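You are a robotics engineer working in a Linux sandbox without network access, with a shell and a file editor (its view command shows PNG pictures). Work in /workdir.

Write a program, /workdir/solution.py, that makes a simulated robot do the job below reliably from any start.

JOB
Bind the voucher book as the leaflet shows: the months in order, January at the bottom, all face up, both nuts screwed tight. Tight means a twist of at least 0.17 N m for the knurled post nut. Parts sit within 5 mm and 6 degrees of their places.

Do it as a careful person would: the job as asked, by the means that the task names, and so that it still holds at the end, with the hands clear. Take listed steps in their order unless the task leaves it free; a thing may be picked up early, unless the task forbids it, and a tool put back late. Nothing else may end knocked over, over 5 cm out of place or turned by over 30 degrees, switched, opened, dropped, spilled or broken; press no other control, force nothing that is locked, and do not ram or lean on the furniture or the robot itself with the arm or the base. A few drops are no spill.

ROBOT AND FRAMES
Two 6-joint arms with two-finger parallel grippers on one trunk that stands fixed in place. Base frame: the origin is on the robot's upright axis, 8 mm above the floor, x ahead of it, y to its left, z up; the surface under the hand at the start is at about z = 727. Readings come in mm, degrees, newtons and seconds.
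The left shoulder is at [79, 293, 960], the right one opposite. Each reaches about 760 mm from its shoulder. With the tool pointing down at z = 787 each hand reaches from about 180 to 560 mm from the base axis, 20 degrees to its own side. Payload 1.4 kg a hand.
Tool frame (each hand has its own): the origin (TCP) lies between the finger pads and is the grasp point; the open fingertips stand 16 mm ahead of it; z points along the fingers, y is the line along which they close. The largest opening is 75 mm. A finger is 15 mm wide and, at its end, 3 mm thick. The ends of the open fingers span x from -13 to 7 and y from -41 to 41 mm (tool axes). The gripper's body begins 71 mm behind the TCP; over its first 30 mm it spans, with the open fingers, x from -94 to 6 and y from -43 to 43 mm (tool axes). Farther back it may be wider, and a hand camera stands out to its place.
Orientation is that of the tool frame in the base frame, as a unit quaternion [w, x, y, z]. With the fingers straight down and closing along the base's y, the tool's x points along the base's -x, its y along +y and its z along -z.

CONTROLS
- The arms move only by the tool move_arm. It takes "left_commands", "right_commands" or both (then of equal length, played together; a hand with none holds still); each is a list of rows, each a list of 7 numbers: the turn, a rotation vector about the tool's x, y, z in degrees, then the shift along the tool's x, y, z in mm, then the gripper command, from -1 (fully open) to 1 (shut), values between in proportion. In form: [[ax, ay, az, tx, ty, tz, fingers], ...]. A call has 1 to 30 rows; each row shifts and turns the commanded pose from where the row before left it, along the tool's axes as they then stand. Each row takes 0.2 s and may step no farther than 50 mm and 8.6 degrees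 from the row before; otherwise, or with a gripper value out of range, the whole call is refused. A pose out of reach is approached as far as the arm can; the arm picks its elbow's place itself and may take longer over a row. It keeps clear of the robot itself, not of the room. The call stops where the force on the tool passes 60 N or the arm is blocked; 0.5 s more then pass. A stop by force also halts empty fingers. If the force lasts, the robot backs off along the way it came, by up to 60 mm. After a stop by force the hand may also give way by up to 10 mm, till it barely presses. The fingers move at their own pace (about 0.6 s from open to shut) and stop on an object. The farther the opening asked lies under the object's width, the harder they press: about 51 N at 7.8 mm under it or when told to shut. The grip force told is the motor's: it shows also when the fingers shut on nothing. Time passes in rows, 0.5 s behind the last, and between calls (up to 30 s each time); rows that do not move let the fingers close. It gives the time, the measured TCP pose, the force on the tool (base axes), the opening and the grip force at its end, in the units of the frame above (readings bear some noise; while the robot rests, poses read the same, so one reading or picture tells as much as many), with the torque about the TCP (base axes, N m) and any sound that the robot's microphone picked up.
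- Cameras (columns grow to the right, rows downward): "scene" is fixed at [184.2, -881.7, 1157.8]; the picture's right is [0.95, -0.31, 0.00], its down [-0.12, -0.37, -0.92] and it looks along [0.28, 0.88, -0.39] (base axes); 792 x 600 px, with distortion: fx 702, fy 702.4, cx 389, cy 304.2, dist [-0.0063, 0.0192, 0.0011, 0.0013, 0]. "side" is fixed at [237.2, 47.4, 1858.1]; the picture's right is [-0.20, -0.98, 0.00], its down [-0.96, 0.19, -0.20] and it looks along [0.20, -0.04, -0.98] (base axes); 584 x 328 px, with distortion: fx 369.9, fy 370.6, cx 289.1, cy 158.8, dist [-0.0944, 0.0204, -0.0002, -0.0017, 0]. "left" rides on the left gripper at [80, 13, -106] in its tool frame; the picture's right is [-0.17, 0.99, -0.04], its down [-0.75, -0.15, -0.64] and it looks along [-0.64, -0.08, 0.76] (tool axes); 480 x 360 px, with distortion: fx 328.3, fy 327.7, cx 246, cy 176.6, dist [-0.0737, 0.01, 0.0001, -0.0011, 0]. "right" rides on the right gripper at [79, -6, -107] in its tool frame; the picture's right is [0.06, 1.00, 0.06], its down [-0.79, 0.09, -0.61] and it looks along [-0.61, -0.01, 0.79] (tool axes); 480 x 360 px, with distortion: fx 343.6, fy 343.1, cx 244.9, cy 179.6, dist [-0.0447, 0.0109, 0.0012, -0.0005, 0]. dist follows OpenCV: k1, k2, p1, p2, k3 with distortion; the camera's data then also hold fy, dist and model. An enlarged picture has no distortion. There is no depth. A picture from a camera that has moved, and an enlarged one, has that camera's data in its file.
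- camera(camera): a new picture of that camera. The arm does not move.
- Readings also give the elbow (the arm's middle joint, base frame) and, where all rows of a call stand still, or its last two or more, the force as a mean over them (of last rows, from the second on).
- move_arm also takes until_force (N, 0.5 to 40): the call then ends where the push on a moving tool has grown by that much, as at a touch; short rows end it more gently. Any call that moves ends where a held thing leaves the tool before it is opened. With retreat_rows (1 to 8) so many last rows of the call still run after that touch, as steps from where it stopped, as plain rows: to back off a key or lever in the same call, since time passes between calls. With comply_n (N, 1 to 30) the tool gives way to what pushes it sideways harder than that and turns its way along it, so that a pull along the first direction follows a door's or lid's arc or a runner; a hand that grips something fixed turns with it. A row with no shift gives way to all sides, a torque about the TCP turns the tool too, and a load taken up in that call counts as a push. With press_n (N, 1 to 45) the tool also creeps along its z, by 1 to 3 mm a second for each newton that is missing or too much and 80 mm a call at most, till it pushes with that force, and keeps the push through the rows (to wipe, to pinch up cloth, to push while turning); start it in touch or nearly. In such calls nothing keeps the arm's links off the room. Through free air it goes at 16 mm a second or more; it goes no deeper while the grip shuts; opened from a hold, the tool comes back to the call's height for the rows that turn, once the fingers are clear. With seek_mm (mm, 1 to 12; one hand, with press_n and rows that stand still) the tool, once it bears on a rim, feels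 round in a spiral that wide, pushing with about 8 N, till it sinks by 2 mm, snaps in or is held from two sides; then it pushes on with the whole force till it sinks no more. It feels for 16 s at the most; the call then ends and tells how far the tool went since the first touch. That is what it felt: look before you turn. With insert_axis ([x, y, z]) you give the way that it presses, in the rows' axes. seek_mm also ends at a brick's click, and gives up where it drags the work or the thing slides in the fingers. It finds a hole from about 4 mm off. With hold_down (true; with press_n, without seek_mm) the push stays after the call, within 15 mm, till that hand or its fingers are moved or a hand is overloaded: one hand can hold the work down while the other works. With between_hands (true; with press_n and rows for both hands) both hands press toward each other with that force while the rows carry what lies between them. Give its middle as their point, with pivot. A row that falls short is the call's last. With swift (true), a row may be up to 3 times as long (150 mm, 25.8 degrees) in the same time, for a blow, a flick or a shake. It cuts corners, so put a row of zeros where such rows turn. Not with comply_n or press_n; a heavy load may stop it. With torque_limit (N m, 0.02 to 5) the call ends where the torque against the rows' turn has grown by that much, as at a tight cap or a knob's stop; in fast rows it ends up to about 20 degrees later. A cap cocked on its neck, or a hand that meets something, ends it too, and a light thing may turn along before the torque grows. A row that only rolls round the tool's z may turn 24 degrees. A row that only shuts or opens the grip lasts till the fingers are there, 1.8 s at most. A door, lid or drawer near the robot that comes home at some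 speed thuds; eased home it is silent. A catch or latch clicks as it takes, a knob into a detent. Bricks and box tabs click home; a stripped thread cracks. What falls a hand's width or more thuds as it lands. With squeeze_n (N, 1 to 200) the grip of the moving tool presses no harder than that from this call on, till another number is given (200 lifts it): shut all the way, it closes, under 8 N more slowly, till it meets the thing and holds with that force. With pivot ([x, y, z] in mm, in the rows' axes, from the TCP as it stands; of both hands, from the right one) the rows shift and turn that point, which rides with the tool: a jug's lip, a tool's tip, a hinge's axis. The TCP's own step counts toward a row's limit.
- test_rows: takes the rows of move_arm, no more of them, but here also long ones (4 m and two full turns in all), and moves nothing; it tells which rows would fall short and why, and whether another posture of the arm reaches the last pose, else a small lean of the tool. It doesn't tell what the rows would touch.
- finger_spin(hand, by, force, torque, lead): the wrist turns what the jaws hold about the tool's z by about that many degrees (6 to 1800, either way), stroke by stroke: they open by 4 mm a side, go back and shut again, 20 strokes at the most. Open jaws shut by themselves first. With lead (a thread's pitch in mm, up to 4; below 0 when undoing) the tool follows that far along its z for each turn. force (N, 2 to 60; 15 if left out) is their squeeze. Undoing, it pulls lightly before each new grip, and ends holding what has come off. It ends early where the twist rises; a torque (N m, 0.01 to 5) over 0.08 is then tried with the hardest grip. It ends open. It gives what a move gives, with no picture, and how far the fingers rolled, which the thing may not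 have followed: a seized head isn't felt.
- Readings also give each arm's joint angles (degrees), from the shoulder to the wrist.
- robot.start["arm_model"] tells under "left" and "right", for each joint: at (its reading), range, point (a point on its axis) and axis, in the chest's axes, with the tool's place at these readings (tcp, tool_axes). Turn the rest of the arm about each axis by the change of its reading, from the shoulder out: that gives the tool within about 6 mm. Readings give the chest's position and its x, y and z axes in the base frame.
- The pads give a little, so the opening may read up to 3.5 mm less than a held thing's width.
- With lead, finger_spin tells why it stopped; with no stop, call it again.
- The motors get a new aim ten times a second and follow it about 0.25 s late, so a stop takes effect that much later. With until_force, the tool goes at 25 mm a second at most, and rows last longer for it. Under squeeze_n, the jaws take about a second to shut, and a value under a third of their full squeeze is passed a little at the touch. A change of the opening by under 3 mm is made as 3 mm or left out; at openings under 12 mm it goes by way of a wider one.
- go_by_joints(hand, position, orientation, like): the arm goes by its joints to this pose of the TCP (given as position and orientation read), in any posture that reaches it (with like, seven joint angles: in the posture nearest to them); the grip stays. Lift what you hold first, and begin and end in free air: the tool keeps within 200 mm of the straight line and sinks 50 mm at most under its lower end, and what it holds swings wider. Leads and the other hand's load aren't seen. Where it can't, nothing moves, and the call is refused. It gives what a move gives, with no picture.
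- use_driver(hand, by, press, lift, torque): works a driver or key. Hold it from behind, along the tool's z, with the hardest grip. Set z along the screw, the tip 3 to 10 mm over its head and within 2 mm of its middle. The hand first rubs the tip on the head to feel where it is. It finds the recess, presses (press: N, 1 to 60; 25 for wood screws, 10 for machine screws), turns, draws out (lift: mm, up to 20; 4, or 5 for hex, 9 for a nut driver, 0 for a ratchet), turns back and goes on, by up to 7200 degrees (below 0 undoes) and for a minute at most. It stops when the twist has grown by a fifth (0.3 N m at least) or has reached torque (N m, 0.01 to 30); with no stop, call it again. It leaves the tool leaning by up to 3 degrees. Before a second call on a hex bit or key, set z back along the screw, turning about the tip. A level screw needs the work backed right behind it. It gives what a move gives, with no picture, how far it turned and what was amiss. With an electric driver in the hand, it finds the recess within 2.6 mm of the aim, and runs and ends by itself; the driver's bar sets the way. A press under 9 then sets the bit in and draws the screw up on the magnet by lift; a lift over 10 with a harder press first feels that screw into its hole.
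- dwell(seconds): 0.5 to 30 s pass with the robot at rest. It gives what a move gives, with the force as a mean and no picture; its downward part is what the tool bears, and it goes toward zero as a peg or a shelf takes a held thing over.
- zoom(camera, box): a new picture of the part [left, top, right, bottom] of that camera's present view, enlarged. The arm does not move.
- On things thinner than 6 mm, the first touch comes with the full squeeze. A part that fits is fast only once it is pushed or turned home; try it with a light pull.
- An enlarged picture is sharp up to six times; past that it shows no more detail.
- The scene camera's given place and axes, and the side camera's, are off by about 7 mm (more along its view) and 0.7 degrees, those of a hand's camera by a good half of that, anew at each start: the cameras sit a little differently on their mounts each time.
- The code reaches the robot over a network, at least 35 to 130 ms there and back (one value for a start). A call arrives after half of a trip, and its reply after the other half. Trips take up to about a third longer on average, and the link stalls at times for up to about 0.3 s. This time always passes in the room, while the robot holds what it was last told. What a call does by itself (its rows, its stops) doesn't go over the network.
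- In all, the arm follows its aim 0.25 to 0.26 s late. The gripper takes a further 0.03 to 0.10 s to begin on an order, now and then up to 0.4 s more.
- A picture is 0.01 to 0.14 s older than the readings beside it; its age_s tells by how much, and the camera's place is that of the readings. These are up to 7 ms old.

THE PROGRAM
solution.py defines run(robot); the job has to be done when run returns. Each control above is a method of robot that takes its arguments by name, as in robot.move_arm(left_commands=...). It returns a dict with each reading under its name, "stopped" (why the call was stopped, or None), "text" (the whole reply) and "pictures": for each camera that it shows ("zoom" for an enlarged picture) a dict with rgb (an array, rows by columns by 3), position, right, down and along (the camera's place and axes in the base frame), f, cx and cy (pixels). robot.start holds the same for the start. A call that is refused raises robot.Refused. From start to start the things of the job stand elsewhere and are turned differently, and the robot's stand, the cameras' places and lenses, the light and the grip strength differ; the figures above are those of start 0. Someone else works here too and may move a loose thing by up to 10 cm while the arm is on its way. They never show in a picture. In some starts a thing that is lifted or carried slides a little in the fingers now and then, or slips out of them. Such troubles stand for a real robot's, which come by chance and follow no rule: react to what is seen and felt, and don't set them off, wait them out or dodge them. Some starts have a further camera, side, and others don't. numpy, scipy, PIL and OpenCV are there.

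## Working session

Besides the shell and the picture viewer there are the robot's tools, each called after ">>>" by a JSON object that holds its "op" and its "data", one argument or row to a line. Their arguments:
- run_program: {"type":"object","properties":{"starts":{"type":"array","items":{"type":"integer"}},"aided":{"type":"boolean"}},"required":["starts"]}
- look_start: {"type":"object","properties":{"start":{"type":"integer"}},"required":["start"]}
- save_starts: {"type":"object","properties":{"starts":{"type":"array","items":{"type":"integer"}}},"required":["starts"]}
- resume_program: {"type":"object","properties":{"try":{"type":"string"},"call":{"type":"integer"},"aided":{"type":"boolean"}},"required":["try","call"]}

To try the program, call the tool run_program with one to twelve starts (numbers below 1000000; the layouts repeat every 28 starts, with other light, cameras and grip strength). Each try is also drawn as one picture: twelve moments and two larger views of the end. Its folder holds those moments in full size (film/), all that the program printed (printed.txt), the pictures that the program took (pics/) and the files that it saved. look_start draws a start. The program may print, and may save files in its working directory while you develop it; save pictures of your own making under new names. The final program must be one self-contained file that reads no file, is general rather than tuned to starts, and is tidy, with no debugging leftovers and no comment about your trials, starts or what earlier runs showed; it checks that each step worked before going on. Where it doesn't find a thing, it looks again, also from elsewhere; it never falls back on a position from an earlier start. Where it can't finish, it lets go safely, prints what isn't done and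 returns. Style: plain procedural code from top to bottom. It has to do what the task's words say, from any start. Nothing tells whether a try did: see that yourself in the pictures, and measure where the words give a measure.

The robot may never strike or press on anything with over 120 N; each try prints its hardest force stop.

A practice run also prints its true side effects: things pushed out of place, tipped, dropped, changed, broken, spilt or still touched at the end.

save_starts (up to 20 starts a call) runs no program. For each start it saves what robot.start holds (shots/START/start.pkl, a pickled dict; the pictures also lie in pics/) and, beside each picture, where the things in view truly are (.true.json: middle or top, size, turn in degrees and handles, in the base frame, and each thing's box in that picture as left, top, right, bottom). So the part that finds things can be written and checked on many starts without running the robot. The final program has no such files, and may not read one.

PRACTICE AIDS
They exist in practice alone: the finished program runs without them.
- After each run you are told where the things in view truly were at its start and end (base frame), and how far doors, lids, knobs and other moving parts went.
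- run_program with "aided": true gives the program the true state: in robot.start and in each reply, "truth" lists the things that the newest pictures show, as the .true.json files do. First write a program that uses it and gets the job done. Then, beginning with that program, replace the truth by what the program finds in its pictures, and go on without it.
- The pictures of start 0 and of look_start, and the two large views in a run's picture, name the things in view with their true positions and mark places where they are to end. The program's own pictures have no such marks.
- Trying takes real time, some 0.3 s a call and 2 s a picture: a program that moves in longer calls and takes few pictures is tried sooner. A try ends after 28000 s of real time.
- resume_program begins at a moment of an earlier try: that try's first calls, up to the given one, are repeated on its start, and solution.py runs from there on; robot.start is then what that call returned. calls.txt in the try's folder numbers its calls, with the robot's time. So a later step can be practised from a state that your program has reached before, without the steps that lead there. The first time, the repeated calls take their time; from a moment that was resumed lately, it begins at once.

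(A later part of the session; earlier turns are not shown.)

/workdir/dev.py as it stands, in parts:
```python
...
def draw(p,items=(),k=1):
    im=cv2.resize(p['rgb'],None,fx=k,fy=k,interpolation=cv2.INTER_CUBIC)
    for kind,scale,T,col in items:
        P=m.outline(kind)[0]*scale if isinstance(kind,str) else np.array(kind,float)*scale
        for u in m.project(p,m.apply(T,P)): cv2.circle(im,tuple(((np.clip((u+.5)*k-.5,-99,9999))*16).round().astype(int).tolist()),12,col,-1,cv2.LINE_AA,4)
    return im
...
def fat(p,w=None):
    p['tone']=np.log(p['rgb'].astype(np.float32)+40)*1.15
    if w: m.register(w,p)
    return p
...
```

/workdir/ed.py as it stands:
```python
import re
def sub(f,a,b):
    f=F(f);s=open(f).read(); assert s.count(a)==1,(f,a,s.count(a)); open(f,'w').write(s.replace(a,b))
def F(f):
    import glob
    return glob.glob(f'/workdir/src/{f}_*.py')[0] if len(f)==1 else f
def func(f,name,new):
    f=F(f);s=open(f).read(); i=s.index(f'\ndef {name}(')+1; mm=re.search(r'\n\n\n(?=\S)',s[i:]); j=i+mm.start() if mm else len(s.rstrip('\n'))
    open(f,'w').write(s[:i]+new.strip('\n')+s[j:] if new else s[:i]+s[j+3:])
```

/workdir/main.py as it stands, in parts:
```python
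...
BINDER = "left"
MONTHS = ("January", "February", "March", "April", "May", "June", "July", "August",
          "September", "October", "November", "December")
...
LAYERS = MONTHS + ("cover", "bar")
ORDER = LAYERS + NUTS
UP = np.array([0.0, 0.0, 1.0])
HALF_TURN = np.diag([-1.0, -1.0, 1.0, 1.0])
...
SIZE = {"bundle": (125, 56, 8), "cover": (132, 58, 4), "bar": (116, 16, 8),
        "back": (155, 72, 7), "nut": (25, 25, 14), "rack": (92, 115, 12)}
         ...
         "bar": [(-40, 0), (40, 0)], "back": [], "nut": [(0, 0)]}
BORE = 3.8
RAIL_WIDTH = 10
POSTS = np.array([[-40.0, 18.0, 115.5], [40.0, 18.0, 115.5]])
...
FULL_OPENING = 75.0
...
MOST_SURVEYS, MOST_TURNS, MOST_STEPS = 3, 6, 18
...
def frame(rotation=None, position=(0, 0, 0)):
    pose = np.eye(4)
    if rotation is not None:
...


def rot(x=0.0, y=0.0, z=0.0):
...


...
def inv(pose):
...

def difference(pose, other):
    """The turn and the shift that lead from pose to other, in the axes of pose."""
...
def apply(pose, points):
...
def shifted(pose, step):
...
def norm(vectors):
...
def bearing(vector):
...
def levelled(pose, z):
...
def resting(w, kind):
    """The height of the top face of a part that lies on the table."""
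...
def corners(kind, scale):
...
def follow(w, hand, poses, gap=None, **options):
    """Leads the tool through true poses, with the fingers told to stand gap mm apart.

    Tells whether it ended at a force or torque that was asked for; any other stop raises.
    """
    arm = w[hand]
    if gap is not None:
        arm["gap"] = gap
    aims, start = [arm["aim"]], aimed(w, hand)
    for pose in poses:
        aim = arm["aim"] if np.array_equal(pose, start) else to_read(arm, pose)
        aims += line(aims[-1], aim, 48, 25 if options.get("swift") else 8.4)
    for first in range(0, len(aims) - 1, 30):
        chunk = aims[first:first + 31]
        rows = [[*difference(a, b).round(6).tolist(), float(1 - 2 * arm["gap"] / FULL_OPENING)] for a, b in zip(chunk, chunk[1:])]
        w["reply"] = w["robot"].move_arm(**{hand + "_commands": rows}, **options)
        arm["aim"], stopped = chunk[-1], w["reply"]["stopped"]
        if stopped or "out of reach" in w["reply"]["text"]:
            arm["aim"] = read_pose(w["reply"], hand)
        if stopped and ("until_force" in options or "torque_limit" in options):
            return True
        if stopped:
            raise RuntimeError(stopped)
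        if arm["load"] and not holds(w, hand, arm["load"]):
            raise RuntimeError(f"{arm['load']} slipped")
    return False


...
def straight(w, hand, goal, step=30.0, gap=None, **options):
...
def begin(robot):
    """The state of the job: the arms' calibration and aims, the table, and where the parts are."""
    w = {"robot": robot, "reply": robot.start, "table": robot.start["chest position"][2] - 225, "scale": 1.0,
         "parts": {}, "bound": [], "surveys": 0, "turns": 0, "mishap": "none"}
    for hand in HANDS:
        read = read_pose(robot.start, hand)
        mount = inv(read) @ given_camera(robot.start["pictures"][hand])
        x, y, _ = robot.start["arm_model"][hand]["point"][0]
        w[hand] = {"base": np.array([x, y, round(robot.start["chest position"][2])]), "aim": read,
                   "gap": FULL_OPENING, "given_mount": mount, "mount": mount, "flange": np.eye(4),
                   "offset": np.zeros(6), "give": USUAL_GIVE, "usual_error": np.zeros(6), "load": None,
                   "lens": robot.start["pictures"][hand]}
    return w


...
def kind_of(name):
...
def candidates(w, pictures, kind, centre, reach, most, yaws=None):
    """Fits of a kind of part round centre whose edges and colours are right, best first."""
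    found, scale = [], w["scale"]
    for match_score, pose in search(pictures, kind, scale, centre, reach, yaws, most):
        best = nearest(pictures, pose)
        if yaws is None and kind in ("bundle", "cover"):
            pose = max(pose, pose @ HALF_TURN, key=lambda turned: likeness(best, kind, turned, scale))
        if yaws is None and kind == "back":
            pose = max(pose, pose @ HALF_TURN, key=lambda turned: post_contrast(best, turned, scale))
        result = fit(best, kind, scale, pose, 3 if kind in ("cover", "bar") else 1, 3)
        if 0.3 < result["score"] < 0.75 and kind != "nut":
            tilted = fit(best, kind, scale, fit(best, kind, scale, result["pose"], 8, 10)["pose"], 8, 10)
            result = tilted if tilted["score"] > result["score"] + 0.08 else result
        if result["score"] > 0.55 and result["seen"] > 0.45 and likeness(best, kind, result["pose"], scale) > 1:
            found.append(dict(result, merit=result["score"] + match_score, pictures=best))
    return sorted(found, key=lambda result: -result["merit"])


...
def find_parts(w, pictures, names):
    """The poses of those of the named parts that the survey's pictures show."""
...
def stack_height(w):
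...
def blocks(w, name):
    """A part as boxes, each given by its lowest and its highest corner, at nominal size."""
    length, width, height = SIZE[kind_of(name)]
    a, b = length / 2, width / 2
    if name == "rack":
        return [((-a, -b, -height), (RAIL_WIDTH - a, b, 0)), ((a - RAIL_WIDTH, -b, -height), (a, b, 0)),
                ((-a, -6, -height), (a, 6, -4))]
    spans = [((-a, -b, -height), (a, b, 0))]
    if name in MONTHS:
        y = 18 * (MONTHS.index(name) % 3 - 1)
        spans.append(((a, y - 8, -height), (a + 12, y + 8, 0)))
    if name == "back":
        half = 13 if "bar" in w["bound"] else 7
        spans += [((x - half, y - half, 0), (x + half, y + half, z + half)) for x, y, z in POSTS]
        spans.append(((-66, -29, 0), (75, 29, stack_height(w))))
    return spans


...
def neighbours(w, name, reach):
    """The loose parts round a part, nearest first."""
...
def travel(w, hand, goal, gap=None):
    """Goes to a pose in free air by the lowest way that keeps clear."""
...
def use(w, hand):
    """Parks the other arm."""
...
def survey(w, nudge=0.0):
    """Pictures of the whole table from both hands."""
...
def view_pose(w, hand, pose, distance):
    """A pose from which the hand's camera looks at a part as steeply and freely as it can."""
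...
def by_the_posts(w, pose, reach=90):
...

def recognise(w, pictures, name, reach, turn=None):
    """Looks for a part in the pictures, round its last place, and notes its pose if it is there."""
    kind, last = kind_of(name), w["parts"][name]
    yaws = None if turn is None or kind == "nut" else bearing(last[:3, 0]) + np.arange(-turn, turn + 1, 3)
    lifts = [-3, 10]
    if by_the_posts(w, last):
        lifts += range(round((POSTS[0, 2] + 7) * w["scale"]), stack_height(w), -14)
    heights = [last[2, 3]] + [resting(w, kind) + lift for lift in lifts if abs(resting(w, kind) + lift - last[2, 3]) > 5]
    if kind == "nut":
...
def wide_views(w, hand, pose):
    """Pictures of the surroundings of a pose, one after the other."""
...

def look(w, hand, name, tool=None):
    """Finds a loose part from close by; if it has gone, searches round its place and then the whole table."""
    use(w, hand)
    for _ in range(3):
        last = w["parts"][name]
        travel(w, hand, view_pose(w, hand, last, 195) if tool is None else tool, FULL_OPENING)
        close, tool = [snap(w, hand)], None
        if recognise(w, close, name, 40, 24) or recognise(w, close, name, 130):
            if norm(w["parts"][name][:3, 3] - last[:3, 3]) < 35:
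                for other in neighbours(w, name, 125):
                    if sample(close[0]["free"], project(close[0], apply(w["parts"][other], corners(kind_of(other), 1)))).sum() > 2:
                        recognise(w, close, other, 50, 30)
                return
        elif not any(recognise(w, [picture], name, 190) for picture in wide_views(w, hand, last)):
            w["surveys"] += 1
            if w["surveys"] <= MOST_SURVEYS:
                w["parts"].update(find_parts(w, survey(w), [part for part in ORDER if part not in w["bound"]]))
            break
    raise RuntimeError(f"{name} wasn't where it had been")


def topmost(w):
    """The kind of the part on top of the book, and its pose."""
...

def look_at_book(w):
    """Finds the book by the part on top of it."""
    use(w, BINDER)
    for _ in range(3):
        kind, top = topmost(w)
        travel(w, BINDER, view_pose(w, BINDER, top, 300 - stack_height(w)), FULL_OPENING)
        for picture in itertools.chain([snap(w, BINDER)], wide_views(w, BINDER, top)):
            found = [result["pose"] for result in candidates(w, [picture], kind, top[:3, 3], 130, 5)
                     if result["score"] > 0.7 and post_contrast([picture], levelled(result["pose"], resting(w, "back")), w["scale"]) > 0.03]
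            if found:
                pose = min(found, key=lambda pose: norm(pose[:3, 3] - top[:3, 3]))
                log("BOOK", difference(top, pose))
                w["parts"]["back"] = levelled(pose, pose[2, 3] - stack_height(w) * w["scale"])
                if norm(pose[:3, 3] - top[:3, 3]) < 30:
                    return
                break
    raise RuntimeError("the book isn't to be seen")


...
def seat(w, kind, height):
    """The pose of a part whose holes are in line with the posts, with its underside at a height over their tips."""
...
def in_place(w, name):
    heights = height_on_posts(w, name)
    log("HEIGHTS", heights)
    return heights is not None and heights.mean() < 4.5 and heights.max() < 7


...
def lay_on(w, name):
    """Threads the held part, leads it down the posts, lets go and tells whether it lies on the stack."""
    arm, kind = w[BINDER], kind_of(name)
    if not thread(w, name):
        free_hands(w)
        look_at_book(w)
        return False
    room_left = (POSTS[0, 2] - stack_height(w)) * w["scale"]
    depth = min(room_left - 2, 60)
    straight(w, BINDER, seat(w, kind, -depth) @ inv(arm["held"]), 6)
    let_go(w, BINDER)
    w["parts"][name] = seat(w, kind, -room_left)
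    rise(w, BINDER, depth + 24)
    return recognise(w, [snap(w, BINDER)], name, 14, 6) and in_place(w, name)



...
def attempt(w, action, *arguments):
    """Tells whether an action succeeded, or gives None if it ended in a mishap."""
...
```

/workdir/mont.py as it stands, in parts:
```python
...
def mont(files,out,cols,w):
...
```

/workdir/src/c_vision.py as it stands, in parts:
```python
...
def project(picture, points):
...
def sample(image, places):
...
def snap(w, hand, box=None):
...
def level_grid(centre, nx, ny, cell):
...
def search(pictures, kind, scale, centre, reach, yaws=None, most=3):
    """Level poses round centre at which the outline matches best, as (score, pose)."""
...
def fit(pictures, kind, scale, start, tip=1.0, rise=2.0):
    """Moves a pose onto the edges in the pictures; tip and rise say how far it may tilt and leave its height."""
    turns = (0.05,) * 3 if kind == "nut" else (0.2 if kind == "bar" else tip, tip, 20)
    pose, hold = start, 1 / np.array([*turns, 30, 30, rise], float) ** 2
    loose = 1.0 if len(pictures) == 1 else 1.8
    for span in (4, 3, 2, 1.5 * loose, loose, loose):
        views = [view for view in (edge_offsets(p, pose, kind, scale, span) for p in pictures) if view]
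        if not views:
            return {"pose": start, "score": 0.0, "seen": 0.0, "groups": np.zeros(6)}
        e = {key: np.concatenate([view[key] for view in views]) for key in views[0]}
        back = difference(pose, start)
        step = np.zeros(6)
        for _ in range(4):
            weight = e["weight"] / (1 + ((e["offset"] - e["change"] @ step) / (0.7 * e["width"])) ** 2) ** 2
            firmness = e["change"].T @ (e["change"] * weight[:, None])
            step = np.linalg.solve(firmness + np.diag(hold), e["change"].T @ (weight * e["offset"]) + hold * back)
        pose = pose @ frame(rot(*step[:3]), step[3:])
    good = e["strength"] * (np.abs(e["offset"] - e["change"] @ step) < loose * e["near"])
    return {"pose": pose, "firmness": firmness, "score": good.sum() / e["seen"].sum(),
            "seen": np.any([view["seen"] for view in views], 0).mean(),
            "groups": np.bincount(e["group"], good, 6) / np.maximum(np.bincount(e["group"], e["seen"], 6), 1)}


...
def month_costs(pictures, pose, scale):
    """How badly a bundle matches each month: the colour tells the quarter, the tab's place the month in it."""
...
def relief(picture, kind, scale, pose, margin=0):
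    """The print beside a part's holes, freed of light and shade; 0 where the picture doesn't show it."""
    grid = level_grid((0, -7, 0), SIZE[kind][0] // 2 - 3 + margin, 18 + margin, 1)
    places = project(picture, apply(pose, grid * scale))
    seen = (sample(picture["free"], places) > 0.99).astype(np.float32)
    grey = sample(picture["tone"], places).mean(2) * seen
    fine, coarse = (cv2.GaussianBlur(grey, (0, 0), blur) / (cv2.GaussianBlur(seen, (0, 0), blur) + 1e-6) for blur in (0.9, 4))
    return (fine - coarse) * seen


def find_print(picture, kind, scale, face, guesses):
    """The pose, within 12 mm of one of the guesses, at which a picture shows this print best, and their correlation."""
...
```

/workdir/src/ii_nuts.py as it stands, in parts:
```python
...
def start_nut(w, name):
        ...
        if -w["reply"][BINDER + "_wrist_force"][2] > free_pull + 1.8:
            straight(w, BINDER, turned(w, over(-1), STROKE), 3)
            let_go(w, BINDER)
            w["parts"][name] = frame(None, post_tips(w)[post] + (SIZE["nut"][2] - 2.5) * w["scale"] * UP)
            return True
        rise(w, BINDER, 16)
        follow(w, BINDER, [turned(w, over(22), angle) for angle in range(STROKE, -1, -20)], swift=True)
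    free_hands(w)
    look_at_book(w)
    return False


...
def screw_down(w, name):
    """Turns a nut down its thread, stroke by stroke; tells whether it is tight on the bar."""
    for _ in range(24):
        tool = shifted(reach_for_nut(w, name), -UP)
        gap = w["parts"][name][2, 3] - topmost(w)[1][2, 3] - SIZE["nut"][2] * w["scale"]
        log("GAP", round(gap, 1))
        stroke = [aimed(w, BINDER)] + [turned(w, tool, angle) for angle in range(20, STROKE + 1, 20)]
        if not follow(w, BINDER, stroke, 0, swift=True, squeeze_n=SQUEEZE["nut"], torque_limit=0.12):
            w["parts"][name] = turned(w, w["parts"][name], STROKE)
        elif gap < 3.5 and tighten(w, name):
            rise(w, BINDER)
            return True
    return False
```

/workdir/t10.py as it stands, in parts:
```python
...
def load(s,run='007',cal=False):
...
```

```bash
cd /workdir && W=170 ./L '042_start3' | sed -n "/CK 671/,/CK 721/p;/CK 1036/,/CK 1044/p"; ./P 042_start3 1037-1049 4 400
```

```text
CK 671 ('November',) 1271
 #672 t=1076.6 l n=30 p=[429.6, 504.1, 817.5] F=[1.4, 2.5, -1.1]  gap=75.0 grip=0.0 
 #673 t=1078.0 l n=4 p=[386.0, 569.6, 804.6] F=[-3.3, -4.9, 1.1]  gap=75.0 grip=0.1 
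SEEN November 1.0 [ 0.37 -0.19 0.03 -0.15 0.53 0.68]
STEP November bind left
 #675 t=1079.4 l n=2 p=[381.1, 566.9, 781.8] F=[0.9, 1.0, 0.5]  gap=69.0 grip=0.0 
 #676 t=1080.2 l n=1 p=[380.1, 567.2, 763.8] F=[1.0, 0.5, 0.7]  gap=69.0 grip=0.0 
 #677 t=1081.4 l n=3 p=[381.0, 566.7, 750.5] F=[-0.7, -0.3, 6.8]  gap=69.0 grip=0.1 
 #678 t=1082.2 l n=1 p=[381.3, 566.4, 750.8] F=[1.1, 4.6, 5.7]  gap=68.9 grip=0.1 
 #679 t=1083.0 l n=1 p=[381.2, 566.7, 751.0] F=[0.1, 1.5, 5.0]  gap=68.9 grip=0.0 
 #680 t=1083.8 l n=1 p=[381.3, 567.1, 751.4] F=[0.7, 2.2, 3.7]  gap=68.9 grip=0.1 
 #681 t=1084.6 l n=1 p=[381.3, 567.2, 751.6] F=[0.6, 0.9, 2.2]  gap=68.9 grip=0.1 
 #682 t=1086.6 l n=3 {'squeeze_n': 5} p=[381.1, 567.7, 751.4] F=[-0.79, -0.33, 1.4]  gap=52.1 grip=4.4 
GRIP November left 53.2 4.4 [ 0.29 -0.42 1.87] 0.42
 #683 t=1087.8 l n=3 {'squeeze_n': 15} p=[381.6, 567.9, 751.5] F=[-0.95, -0.87, 1.23]  gap=60.1 grip=0.1 
 #684 t=1089.2 l n=3 {'squeeze_n': 3.25} p=[381.2, 567.5, 751.2] F=[-0.45, 0.05, 1.95]  gap=52.3 grip=5.1 
GRIP AGAIN 53.4 5.1
 #685 t=1090.4 l n=3 p=[383.0, 568.0, 778.0] F=[-0.2, -0.2, -2.3]  gap=52.3 grip=4.8 
 #686 t=1097.2 l n=30 p=[388.3, 123.8, 881.9] F=[3.3, -1.1, -0.5]  gap=52.3 grip=5.0 
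 #687 t=1099.6 l n=9 p=[285.9, 34.7, 898.6] F=[2.1, -1.3, -0.2]  gap=52.3 grip=5.1 
HELD 0.63 [-2.8 -9.74 -0.68 -0.34 0.82 -4.52]
 #689 t=1101.4 l n=2 p=[275.8, 27.6, 889.9] F=[2.2, -0.2, -0.3]  gap=52.3 grip=5.1 
HELD 0.7 [ 7.67 6.86 -0.73 -0.15 -0.37 5.36]
TIPS [-0.96 -1.76 -1.12 -1.76] [0.73 0.87] 80.1
 #693 t=1103.4 l n=3 p=[299.2, -7.9, 878.6] F=[-2.9, 1.5, 0.1]  gap=52.3 grip=5.2 
 #694 t=1104.2 l n=1 p=[298.4, -7.5, 877.3] F=[-0.7, -0.6, 0.6]  gap=52.3 grip=4.9 
 #695 t=1105.0 l n=1 p=[297.2, -7.2, 875.3] F=[-0.7, 0.1, 0.9]  gap=52.3 grip=4.6 
OVER [-0.82 -0.01 3.19 -0.86 0.02 3.36]
 #696 t=1109.4 l n=18 p=[296.0, -7.5, 868.8] F=[0.9, -0.5, 1.7]  gap=52.3 grip=4.1 
HELD 0.69 [-0.55 1.07 0.17 -0.13 -0.01 1.57]
DOWN [-2.03 -0.04 -1.23 -2.21 0.13 -2.34]
 #698 t=1111.0 l n=3 p=[295.1, -6.9, 880.1] F=[-0.3, -0.2, -2.1]  gap=52.3 grip=4.4 
 #699 t=1112.4 l n=3 p=[277.2, 27.3, 881.0] F=[3.1, -0.5, -0.9]  gap=52.3 grip=4.5 
HELD 0.64 [-7.02 -7.71 0.18 1.26 -0.13 -4.71]
TIPS [1.28 1.76 1.28 1.44] [0.63 0.79] 80.3
 #703 t=1114.3 l n=3 p=[296.3, -5.1, 887.3] F=[-1.1, 1.5, -0.6]  gap=52.3 grip=4.4 
 #704 t=1115.1 l n=1 p=[296.6, -5.6, 884.8] F=[1.0, 0.8, 0.8]  gap=52.3 grip=4.7 
 #705 t=1115.9 l n=1 p=[297.0, -5.0, 881.2] F=[-1.0, 1.5, 0.7]  gap=52.3 grip=5.1 
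OVER [-0.34 0.63 3.54 -0.15 0.47 3.53]
 #706 t=1120.1 l n=18 p=[296.7, -4.8, 871.9] F=[0.1, -0.4, 0.6]  gap=52.3 grip=4.8 
HELD 0.74 [-5.13 -1.99 0.63 0.27 -0.06 2.15]
DOWN [-2.01 1.25 -6.44 -1.49 0.88 -3.77]
 #708 t=1124.8 l n=18 p=[296.7, -5.3, 862.7] F=[-0.2, -0.3, 1.1]  gap=52.3 grip=4.7 
HELD 0.78 [-2.27 -1.09 -0.46 -0.29 0.18 0.72]
DEEP [ 0.01 -0.22 -14.46 -0.56 0.3 -12.36]
 #710 t=1126.7 l n=4 p=[298.0, -8.3, 844.2] F=[1.3, 0.5, 4.0]  gap=52.6 grip=6.8 
 #711 t=1128.1 l n=3 p=[297.2, -7.5, 842.3] F=[0.23, 0.78, 1.5]  gap=69.5 grip=0.1 
 #712 t=1129.3 l n=3 p=[294.8, -5.5, 898.5] F=[-0.1, 0.5, -1.2]  gap=69.5 grip=0.0 
SEEN November 0.94 [17.84 -0.86 -0.37 1.58 0.59 5.15]
HEIGHTS [10.23 11.33]
CK 713 ('November',) 1382
 #714 t=1130.7 l n=3 p=[302.4, -4.0, 903.1] F=[-2.5, 1.0, -0.3]  gap=74.6 grip=0.0 
SEEN November 0.74 [-1.28 -0.26 0.33 -1.81 -0.64 -0.21]
HEIGHTS [ 9.18 10.76]
 #716 t=1132.7 l n=3 {'squeeze_n': 200} p=[302.2, -4.1, 903.0] F=[-0.36, 0.11, 0.13]  gap=0.0 grip=39.3 
 #717 t=1136.2 l n=14 p=[280.9, -46.9, 888.7] F=[0.7, 0.2, 0.3]  gap=0.0 grip=39.4 
 #718 t=1139.0 l n=11 {'until_force': 35} p=[296.6, -26.5, 840.2] F=[-1.7, 0.7, 0.8]  gap=0.0 grip=39.8 
 #719 t=1140.0 l n=2 p=[295.9, -26.3, 884.4] F=[-0.2, -0.4, -0.7]  gap=0.0 grip=39.6 
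CK 719 ('November',) 1390
 #720 t=1144.0 l n=16 p=[300.3, -3.3, 902.9] F=[2.5, -1.5, -0.8]  gap=75.0 grip=0.0 
SEEN November 0.92 [-16.57 0.94 -0.15 0.24 1.75 2.5 ]
HEIGHTS [-2.3 -2.04]
CK 721 ('December',) 1392
CK 1036 ('second nut',) 2457
 #1037 t=1695.7 l n=17 p=[391.6, 144.6, 803.5] F=[-1.5, 1.4, 1.2]  gap=74.9 grip=0.0 
SEEN second nut 0.93 [ 0. -0. 0. 1.48 -0.75 0.2 ]
STEP second nut bind left
 #1039 t=1696.8 l n=2 p=[393.5, 143.7, 778.8] F=[-2.2, 0.2, 0.2]  gap=38.9 grip=0.0 
 #1040 t=1697.6 l n=1 p=[396.5, 143.8, 758.8] F=[-0.6, 0.2, 0.6]  gap=38.9 grip=0.0 
 #1041 t=1698.8 l n=3 p=[396.6, 145.3, 745.3] F=[-2.6, 1.3, 1.2]  gap=38.9 grip=0.0 
 #1042 t=1700.7 l n=3 {'squeeze_n': 25} p=[397.3, 144.3, 745.0] F=[-1.04, 0.07, 0.71]  gap=15.9 grip=0.2 
GRIP second nut left 16.2 0.2 [ 1.66 -0.33 -0.81] 0.0
MISHAP the fingers missed second nut
 #1043 t=1701.8 l n=3 p=[394.9, 145.0, 795.0] F=[-0.6, 0.4, -1.2]  gap=15.9 grip=0.0 
 #1044 t=1702.7 r n=1 p=[268.1, -414.0, 958.0] F=[0.4, -0.08, 0.2]  gap=70.5 grip=0.0 
CK 1044 ('second nut',) 2465
```

View /workdir/v/a.jpg

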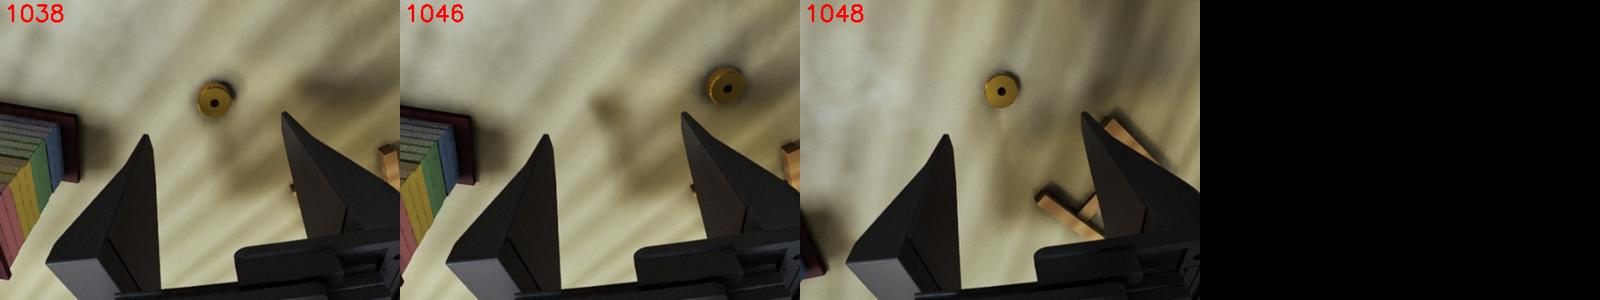

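```bash
cd /workdir && python - <<'E'
import sys; sys.path.insert(0,'/workdir')
from ed import *
sub('c','level_grid((0, -7, 0), SIZE[kind][0] // 2 - 3 + margin, 18 + margin, 1)','level_grid((0, -8, 0), SIZE[kind][0] // 2 - 3 + margin, 16 + margin, 1)')
sub('b','''    Tells whether it ended at a force or torque that was asked for; any other stop raises.''','''    Tells whether it ended at a force or torque that was asked for; any other stop of a move raises.''')
sub('b','''        if stopped:
            raise RuntimeError(stopped)''','''        if stopped and not np.allclose(chunk, chunk[0]):
            raise RuntimeError(stopped)''')
sub('d','''and kind != "nut":''','''and kind not in ("nut", "back"):''')
sub('d','"parts": {}, "bound": [],','"parts": {}, "prints": {}, "bound": [],')
func('h','recognise','''
def on_posts(w, picture, name):
    """Looks for a part on the posts by its print, and notes its pose if it is there."""
    kind, depth = kind_of(name), (POSTS[0, 2] - stack_height(w)) * w["scale"]
    guesses = [seat(w, kind, height) @ frame(rot(droop, 0, turn))
               for height in np.arange(-depth, 4, 4) for droop in (0, 14) for turn in (-3, 0, 3)]
    score, pose = find_print(picture, kind, w["scale"], w["prints"][name], guesses)
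    log("PRINT", name, round(float(score), 2), difference(w["parts"][name], pose))
    if score > SAME_PRINT:
        w["parts"][name] = pose
    return score > SAME_PRINT


def is_part(w, picture, name, found):
    """Whether a fit shows this very part."""
    kind, pose, scale = kind_of(name), found["pose"], w["scale"]
    if any(kind_of(other) == kind and other != name and norm((pose - at)[:3, 3]) < 18 for other, at in w["parts"].items()):
        return False
    if kind in PRINTED and by_the_posts(w, pose, 50):
        return name in w["prints"] and find_print(picture, kind, scale, w["prints"][name], [pose])[0] > SAME_PRINT
    if kind == "nut":
        return True
    if found["score"] < 0.7 or pose[2, 3] > w["table"] + 45 and not by_the_posts(w, pose, 50):
        return False
    if kind == "bundle":
        costs, unmoved = month_costs([picture], pose, scale), norm((pose - w["parts"][name])[:2, 3]) < 25
        return costs[MONTHS.index(name)] <= min(costs.min(), 2.5) + unmoved
    return True


def recognise(w, picture, name, reach, turn=None):
    """Looks for a part round its last place, and notes its pose and its print if it is there."""
    kind, last, scale = kind_of(name), w["parts"][name], w["scale"]
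    if name in w["prints"] and by_the_posts(w, last, 60) and on_posts(w, picture, name):
        return True
    yaws = None if turn is None or kind == "nut" else bearing(last[:3, 0]) + np.arange(-turn, turn + 1, 3)
    lifts = [0, (SIZE["back"][2] + stack_height(w) - SIZE["bar"][2]) * scale] if kind == "nut" else [0]
    if name in LAYERS:
        others = [-3, 10, *range(stack_height(w) + 7, 130 * by_the_posts(w, last), 12)]
        lifts = [last[2, 3] - resting(w, kind)]
        lifts += [lift * scale for lift in others if abs(lift * scale - lifts[0]) > 5]
    for lift in lifts:
        for found in candidates(w, [picture], kind, (*last[:2, 3], resting(w, kind) + lift), reach, 5, yaws):
            if is_part(w, picture, name, found):
                log("SEEN", name, round(found["score"], 2), difference(last, found["pose"]))
                w["parts"][name] = found["pose"]
                if kind in PRINTED and (name not in w["prints"] or min(found["score"], found["seen"]) > 0.8):
                    w["prints"][name] = relief(picture, kind, scale, found["pose"])
                return True
    return False
''')
func('h','look','''
def look(w, hand, name, tool=None):
    """Finds a loose part from close by; if it has gone, searches round its place and then the whole table."""
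    use(w, hand)
    for _ in range(3):
        last = w["parts"][name]
        travel(w, hand, view_pose(w, hand, last, 195) if tool is None else tool, FULL_OPENING)
        close, tool = snap(w, hand), None
        if recognise(w, close, name, 40, 24) or recognise(w, close, name, 130):
            if norm(w["parts"][name][:3, 3] - last[:3, 3]) < 35:
                for other in neighbours(w, name, 125):
                    if sample(close["free"], project(close, apply(w["parts"][other], corners(kind_of(other), 1)))).sum() > 2:
                        recognise(w, close, other, 50, 30)
                return
        elif not any(recognise(w, picture, name, 190) for picture in wide_views(w, hand, last)):
            w["surveys"] += 1
            if w["surveys"] <= MOST_SURVEYS:
                w["parts"].update(find_parts(w, survey(w), [part for part in ORDER if part not in w["bound"]]))
            break
    raise RuntimeError(f"{name} wasn't where it had been")
''')
func('h','topmost','''
def find_book(w, picture):
    """Looks for the book by the topmost print or by its bare back, and notes its pose if it is there."""
    printed, scale = [name for name in w["bound"] if name in w["prints"]], w["scale"]
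    if not printed:
        return recognise(w, picture, "back", 130)
    kind, height = kind_of(printed[-1]), sum(SIZE[kind_of(name)][2] for name in printed) * scale
    top = shifted(w["parts"]["back"], height * UP)
    guesses = [pose @ turn for _, pose in search([picture], kind, scale, top[:3, 3], 130) for turn in (np.eye(4), HALF_TURN)]
    score, pose = find_print(picture, kind, scale, w["prints"][printed[-1]], guesses + [top])
    log("BOOK", round(float(score), 2), difference(top, pose))
    if score > 0.8:
        w["parts"]["back"] = levelled(pose, pose[2, 3] - height)
    return score > 0.8
''')
func('h','look_at_book','''
def look_at_book(w):
    use(w, BINDER)
    for _ in range(3):
        last = w["parts"]["back"]
        top = shifted(last, stack_height(w) * w["scale"] * UP)
        travel(w, BINDER, view_pose(w, BINDER, top, 300 - stack_height(w)), FULL_OPENING)
        if not any(find_book(w, picture) for picture in itertools.chain([snap(w, BINDER)], wide_views(w, BINDER, top))):
            break
        if norm((w["parts"]["back"] - last)[:3, 3]) < 30:
            return
    raise RuntimeError("the book isn't to be seen")
''')
sub('a','BORE = 3.8','PRINTED, SAME_PRINT = ("bundle", "cover"), 0.89\nBORE = 3.8')
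sub('i','''    straight(w, BINDER, seat(w, kind, -depth) @ inv(arm["held"]), 6)
''','''    # A part that slips here is on the posts already and is best left to slide down them.
    attempt(w, straight, BINDER, seat(w, kind, -depth) @ inv(arm["held"]), 6)
''')
sub('i','recognise(w, [snap(w, BINDER)], name, 14, 6)','recognise(w, snap(w, BINDER), name, 14, 6)')
sub('i','heights.mean() < 4.5 and heights.max() < 7','heights.mean() < 3.5 and heights.max() < 6')
sub('src/ii_nuts.py','''gap = w["parts"][name][2, 3] - topmost(w)[1][2, 3] - SIZE["nut"][2] * w["scale"]''','''gap = (w["parts"][name] - w["parts"]["back"])[2, 3] - (stack_height(w) + SIZE["nut"][2]) * w["scale"]''')
sub('f','''        spans += [((x - half, y - half, 0), (x + half, y + half, z + half)) for x, y, z in POSTS]
        spans.append(((-66, -29, 0), (75, 29, stack_height(w))))''','''        spans += [((x - half, y - half, 0), (x + half, y + half, z + half)) for x, y, z in POSTS]
        spans.append(((-66, -29, -height), (75, 29, stack_height(w) - 4)))''')
E
grep -n "topmost" src/*.py; python dev.py; cat > t47.py <<'E'
from dev import *
from m import *
def W(n):
    w=pickle.load(open(f'{d}/ck{n}.pkl','rb'));w.setdefault('prints',{});return w
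def Pic(n,w): return fat(pickle.load(open(f'{d}/p/{n}.pkl','rb')),w)
d='runs/042_start2'
for n in (76,79,87,95,109,118):
    w=W(72);print(n,recognise(w,Pic(n,w),'back',40,24));w=W(72);print(find_book(w,Pic(n,w)))
d='runs/042_start0'
w=W(549);recognise(w,Pic(551,w),'August',40,24);P=w['prints']
for n in (579,581):
    w=W(577);w['prints']=P;t=time.time();print(n,recognise(w,Pic(n,w),'August',40,24),recognise(w,Pic(n,w),'August',130),time.time()-t)
d='runs/042_start3'
w=W(787);recognise(w,Pic(789,w),'cover',40,24);P=w['prints']
for n in (826,828,864,896,899):
    w=W(826);w['prints']=P;print(n,recognise(w,Pic(n,w),'cover',40,24),in_place(w,'cover'))
w=W(948);w['prints']=P;print(find_book(w,Pic(948,w)))
w=W(948);w['bound'].pop();w['parts']['bar']=seat(w,'bar',-15);print(recognise(w,Pic(948,w),'bar',14,6),in_place(w,'bar'))
E
python t47.py
```

```text
src/h_look.py:48:        heights = [resting(w, kind), topmost(w)[1][2, 3] + (SIZE[kind][2] - SIZE["bar"][2]) * w["scale"]]
src/h_look.py:49:    others = [(kind_of(other), pose) for other, pose in w["parts"].items() if other != name] + [topmost(w)]
src/h_look.py:53:            on_book = by_the_posts(w, pose) and pose[2, 3] > topmost(w)[1][2, 3] + 3
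src/h_look.py:98:def topmost(w):
src/h_look.py:108:        kind, top = topmost(w)
src/ii_nuts.py:143:        gap = w["parts"][name][2, 3] - topmost(w)[1][2, 3] - SIZE["nut"][2] * w["scale"]Traceback (most recent call last):
  File "<stdin>", line 8, in <module>
  File "/workdir/ed.py", line 3, in sub
    f=F(f);s=open(f).read(); assert s.count(a)==1,(f,a,s.count(a)); open(f,'w').write(s.replace(a,b))
                                    ^^^^^^^^^^^^^
AssertionError: ('/workdir/src/d_survey.py', 'and kind != "nut":', 0)
Traceback (most recent call last):
  File "/workdir/t47.py", line 8, in <module>
    w=W(72);print(n,recognise(w,Pic(n,w),'back',40,24));w=W(72);print(find_book(w,Pic(n,w)))
                    ~~~~~~~~~^^^^^^^^^^^^^^^^^^^^^^^^^
  File "/workdir/main.py", line 1235, in recognise
    for found in candidates(w, pictures, kind, (*last[:2, 3], z), reach, 5, yaws):
                 ~~~~~~~~~~^^^^^^^^^^^^^^^^^^^^^^^^^^^^^^^^^^^^^^^^^^^^^^^^^^^^^^
  File "/workdir/main.py", line 758, in candidates
    for match_score, pose in search(pictures, kind, scale, centre, reach, yaws, most):
                             ~~~~~~^^^^^^^^^^^^^^^^^^^^^^^^^^^^^^^^^^^^^^^^^^^^^^^^^^
  File "/workdir/main.py", line 443, in search
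    edges = np.ascontiguousarray(edge_map(pictures, grid)[::2, ::2])
                                 ~~~~~~~~^^^^^^^^^^^^^^^^
  File "/workdir/main.py", line 390, in edge_map
    places = project(picture, coarse).astype(np.float32)
             ~~~~~~~^^^^^^^^^^^^^^^^^
  File "/workdir/main.py", line 293, in project
    return pixels(picture, apply(inv(picture["camera"]), points))
                                     ~~~~~~~^^^^^^^^^^
TypeError: string indices must be integers, not 'str'
```

```bash
cd /workdir && python - <<'E'
import sys; sys.path.insert(0,'/workdir')
from ed import *
sub('e','''and kind != "nut":''','''and kind not in ("nut", "back"):''')
sub('d','"parts": {}, "bound": [],','"parts": {}, "prints": {}, "bound": [],')
func('h','recognise','''
def on_posts(w, picture, name):
    """Looks for a part on the posts by its print, and notes its pose if it is there."""
    kind, depth = kind_of(name), (POSTS[0, 2] - stack_height(w)) * w["scale"]
    guesses = [seat(w, kind, height) @ frame(rot(droop, 0, turn))
               for height in np.arange(-depth, 4, 4) for droop in (0, 14) for turn in (-3, 0, 3)]
    score, pose = find_print(picture, kind, w["scale"], w["prints"][name], guesses)
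    log("PRINT", name, round(float(score), 2), difference(w["parts"][name], pose))
    if score > SAME_PRINT:
        w["parts"][name] = pose
    return score > SAME_PRINT


def is_part(w, picture, name, found):
    """Whether a fit shows this very part."""
    kind, pose, scale = kind_of(name), found["pose"], w["scale"]
    if any(kind_of(other) == kind and other != name and norm((pose - at)[:3, 3]) < 18 for other, at in w["parts"].items()):
        return False
    if kind in PRINTED and by_the_posts(w, pose, 50):
        return name in w["prints"] and find_print(picture, kind, scale, w["prints"][name], [pose])[0] > SAME_PRINT
    if kind == "nut":
        return True
    if found["score"] < 0.7 or pose[2, 3] > w["table"] + 45 and not by_the_posts(w, pose, 50):
        return False
    if kind == "bundle":
        costs, unmoved = month_costs([picture], pose, scale), norm((pose - w["parts"][name])[:2, 3]) < 25
        return costs[MONTHS.index(name)] <= min(costs.min(), 2.5) + unmoved
    return True


def recognise(w, picture, name, reach, turn=None):
    """Looks for a part round its last place, and notes its pose and its print if it is there."""
    kind, last, scale = kind_of(name), w["parts"][name], w["scale"]
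    if name in w["prints"] and by_the_posts(w, last, 60) and on_posts(w, picture, name):
        return True
    yaws = None if turn is None or kind == "nut" else bearing(last[:3, 0]) + np.arange(-turn, turn + 1, 3)
    lifts = [0, (SIZE["back"][2] + stack_height(w) - SIZE["bar"][2]) * scale] if kind == "nut" else [0]
    if name in LAYERS:
        others = [-3, 10, *range(stack_height(w) + 7, 130 * by_the_posts(w, last), 12)]
        lifts = [last[2, 3] - resting(w, kind)]
        lifts += [lift * scale for lift in others if abs(lift * scale - lifts[0]) > 5]
    for lift in lifts:
        for found in candidates(w, [picture], kind, (*last[:2, 3], resting(w, kind) + lift), reach, 5, yaws):
            if is_part(w, picture, name, found):
                log("SEEN", name, round(found["score"], 2), difference(last, found["pose"]))
                w["parts"][name] = found["pose"]
                if kind in PRINTED and (name not in w["prints"] or min(found["score"], found["seen"]) > 0.8):
                    w["prints"][name] = relief(picture, kind, scale, found["pose"])
                return True
    return False
''')
func('h','look','''
def look(w, hand, name, tool=None):
    """Finds a loose part from close by; if it has gone, searches round its place and then the whole table."""
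    use(w, hand)
    for _ in range(3):
        last = w["parts"][name]
        travel(w, hand, view_pose(w, hand, last, 195) if tool is None else tool, FULL_OPENING)
        close, tool = snap(w, hand), None
        if recognise(w, close, name, 40, 24) or recognise(w, close, name, 130):
            if norm(w["parts"][name][:3, 3] - last[:3, 3]) < 35:
                for other in neighbours(w, name, 125):
                    if sample(close["free"], project(close, apply(w["parts"][other], corners(kind_of(other), 1)))).sum() > 2:
                        recognise(w, close, other, 50, 30)
                return
        elif not any(recognise(w, picture, name, 190) for picture in wide_views(w, hand, last)):
            w["surveys"] += 1
            if w["surveys"] <= MOST_SURVEYS:
                w["parts"].update(find_parts(w, survey(w), [part for part in ORDER if part not in w["bound"]]))
            break
    raise RuntimeError(f"{name} wasn't where it had been")
''')
func('h','topmost','''
def find_book(w, picture):
    """Looks for the book by the topmost print or by its bare back, and notes its pose if it is there."""
    printed, scale = [name for name in w["bound"] if name in w["prints"]], w["scale"]
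    if not printed:
        return recognise(w, picture, "back", 130)
    kind, height = kind_of(printed[-1]), sum(SIZE[kind_of(name)][2] for name in printed) * scale
    top = shifted(w["parts"]["back"], height * UP)
    guesses = [pose @ turn for _, pose in search([picture], kind, scale, top[:3, 3], 130) for turn in (np.eye(4), HALF_TURN)]
    score, pose = find_print(picture, kind, scale, w["prints"][printed[-1]], guesses + [top])
    log("BOOK", round(float(score), 2), difference(top, pose))
    if score > 0.8:
        w["parts"]["back"] = levelled(pose, pose[2, 3] - height)
    return score > 0.8
''')
func('h','look_at_book','''
def look_at_book(w):
    use(w, BINDER)
    for _ in range(3):
        last = w["parts"]["back"]
        top = shifted(last, stack_height(w) * w["scale"] * UP)
        travel(w, BINDER, view_pose(w, BINDER, top, 300 - stack_height(w)), FULL_OPENING)
        if not any(find_book(w, picture) for picture in itertools.chain([snap(w, BINDER)], wide_views(w, BINDER, top))):
            break
        if norm((w["parts"]["back"] - last)[:3, 3]) < 30:
            return
    raise RuntimeError("the book isn't to be seen")
''')
sub('a','BORE = 3.8','PRINTED, SAME_PRINT = ("bundle", "cover"), 0.89\nBORE = 3.8')
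sub('i','''    straight(w, BINDER, seat(w, kind, -depth) @ inv(arm["held"]), 6)
''','''    # A part that slips here is on the posts already and is best left to slide down them.
    attempt(w, straight, BINDER, seat(w, kind, -depth) @ inv(arm["held"]), 6)
''')
sub('i','recognise(w, [snap(w, BINDER)], name, 14, 6)','recognise(w, snap(w, BINDER), name, 14, 6)')
sub('i','heights.mean() < 4.5 and heights.max() < 7','heights.mean() < 3.5 and heights.max() < 6')
sub('src/ii_nuts.py','''gap = w["parts"][name][2, 3] - topmost(w)[1][2, 3] - SIZE["nut"][2] * w["scale"]''','''gap = (w["parts"][name] - w["parts"]["back"])[2, 3] - (stack_height(w) + SIZE["nut"][2]) * w["scale"]''')
sub('f','''        spans.append(((-66, -29, 0), (75, 29, stack_height(w))))''','''        spans.append(((-66, -29, -height), (75, 29, stack_height(w) - 4)))''')
E
grep -n "topmost" src/*.py; python dev.py; python t47.py
```

```text
src/h_look.py:119:    """Looks for the book by the topmost print or by its bare back, and notes its pose if it is there."""
SEEN back 0.97 [-2.16  0.14 -0.07  0.03 -0.79 -0.81]
76 True
SEEN back 0.97 [-2.16  0.14 -0.07  0.03 -0.79 -0.81]
True
SEEN back 0.98 [-1.9  -0.03 -0.16 -0.47 -0.68 -2.24]
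79 True
SEEN back 0.98 [-1.9  -0.04 -0.16 -0.47 -0.68 -2.24]
True
SEEN back 0.97 [-1.72  0.22 -0.12  0.14 -0.85 -2.25]
87 True
SEEN back 0.97 [-1.72  0.22 -0.12  0.14 -0.85 -2.25]
True
SEEN back 0.98 [-2.23  0.32  1.13 -0.05 -3.27 -1.94]
95 True
SEEN back 0.98 [-2.23  0.32  1.13 -0.05 -3.27 -1.94]
True
SEEN back 0.82 [-1.62  0.17  1.07 -2.68 -2.74 -1.26]
109 True
SEEN back 0.82 [-1.62  0.17  1.07 -2.68 -2.74 -1.26]
True
SEEN back 0.82 [-1.87  0.25  0.77  2.23 -2.65 -0.97]
118 True
SEEN back 0.82 [-1.88  0.25  0.77  2.23 -2.65 -0.97]
True
SEEN August 1.0 [ 0.24  0.31 -5.87 -3.62  5.1  -2.29]
PRINT August 0.39 [-7.53 -3.95 -1.2  -2.07  4.46 65.87]
PRINT August 0.39 [-7.53 -3.95 -1.2  -2.07  4.46 65.87]
579 False False 9.966010570526123
PRINT August 0.39 [-13.65  -3.83  -1.12  -3.84   3.87  64.54]
PRINT August 0.39 [-13.65  -3.83  -1.12  -3.84   3.87  64.54]
581 False False 7.507122755050659
SEEN cover 0.9 [ 0.68  0.51  0.52 -0.77  0.96 -1.37]
PRINT cover 0.99 [-0.13 -0.82 -0.68  1.45 -0.99 -1.89]
HEIGHTS [-2.54 -1.4 ]
826 True True
PRINT cover 0.99 [-0.47 -0.46 -0.74  2.02 -1.51 -2.61]
HEIGHTS [-3.13 -2.49]
828 True True
PRINT cover 1.0 [ 0.18 -1.08 -0.5   0.01  0.73 -2.35]
HEIGHTS [-3.09 -1.59]
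864 True True
PRINT cover 0.99 [-0.07 -0.26 -0.21  0.4  -0.6  -2.32]
HEIGHTS [-2.57 -2.22]
896 True True
PRINT cover 0.99 [-0.14 -1.57 -0.8   0.75 -1.72 -3.11]
HEIGHTS [-4.31 -2.12]
899 True True
BOOK 0.73 [ -1.04  -4.77   0.14 -23.49  26.47  27.01]
False
SEEN bar 0.9 [-0.   -0.06  0.01  0.32 -0.42  0.06]
HEIGHTS [0.2  0.28]
True True
```

```bash
cd /workdir && python - <<'E'
import sys; sys.path.insert(0,'/workdir')
from ed import *
sub('c','''    turns = (0.05,) * 3 if kind == "nut" else (0.2 if kind == "bar" else tip, tip, 20)''','''    turns = {"nut": (0.05, 0.05, 0.05), "back": (0.02, 0.02, 20), "bar": (0.2, tip, 20)}.get(kind, (tip, tip, 20))''')
E
cat > t48.py <<'E'
from dev import *
from m import *
def W(n):
    w=pickle.load(open(f'{d}/ck{n}.pkl','rb'));w.setdefault('prints',{});return w
def Pic(n,w): return fat(pickle.load(open(f'{d}/p/{n}.pkl','rb')),w)
d='runs/042_start3'
w=W(787);recognise(w,Pic(789,w),'cover',40,24);P=w['prints']
w=W(948);w['prints']=P;p=Pic(948,w);top=shifted(w['parts']['back'],100*w['scale']*UP)
sc,pose=find_print(p,'cover',w['scale'],P['cover'],[top]);print(sc,difference(top,pose))
v=relief(p,'cover',w['scale'],top)
mont([draw(p,[('cover',w['scale'],top,(0,255,0))],2),cv2.resize(np.clip(128+np.dstack([np.vstack([P['cover'],v])]*3)*150,0,255).astype(np.uint8),(960,720))],'v/a.jpg',2,500)
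E
python t48.py
```

```text
SEEN cover 0.9 [ 0.68  0.51  0.52 -0.77  0.96 -1.37]
0.96765333 [-1.53 -3.9   0.31 -1.09  0.06 -0.  ]
```

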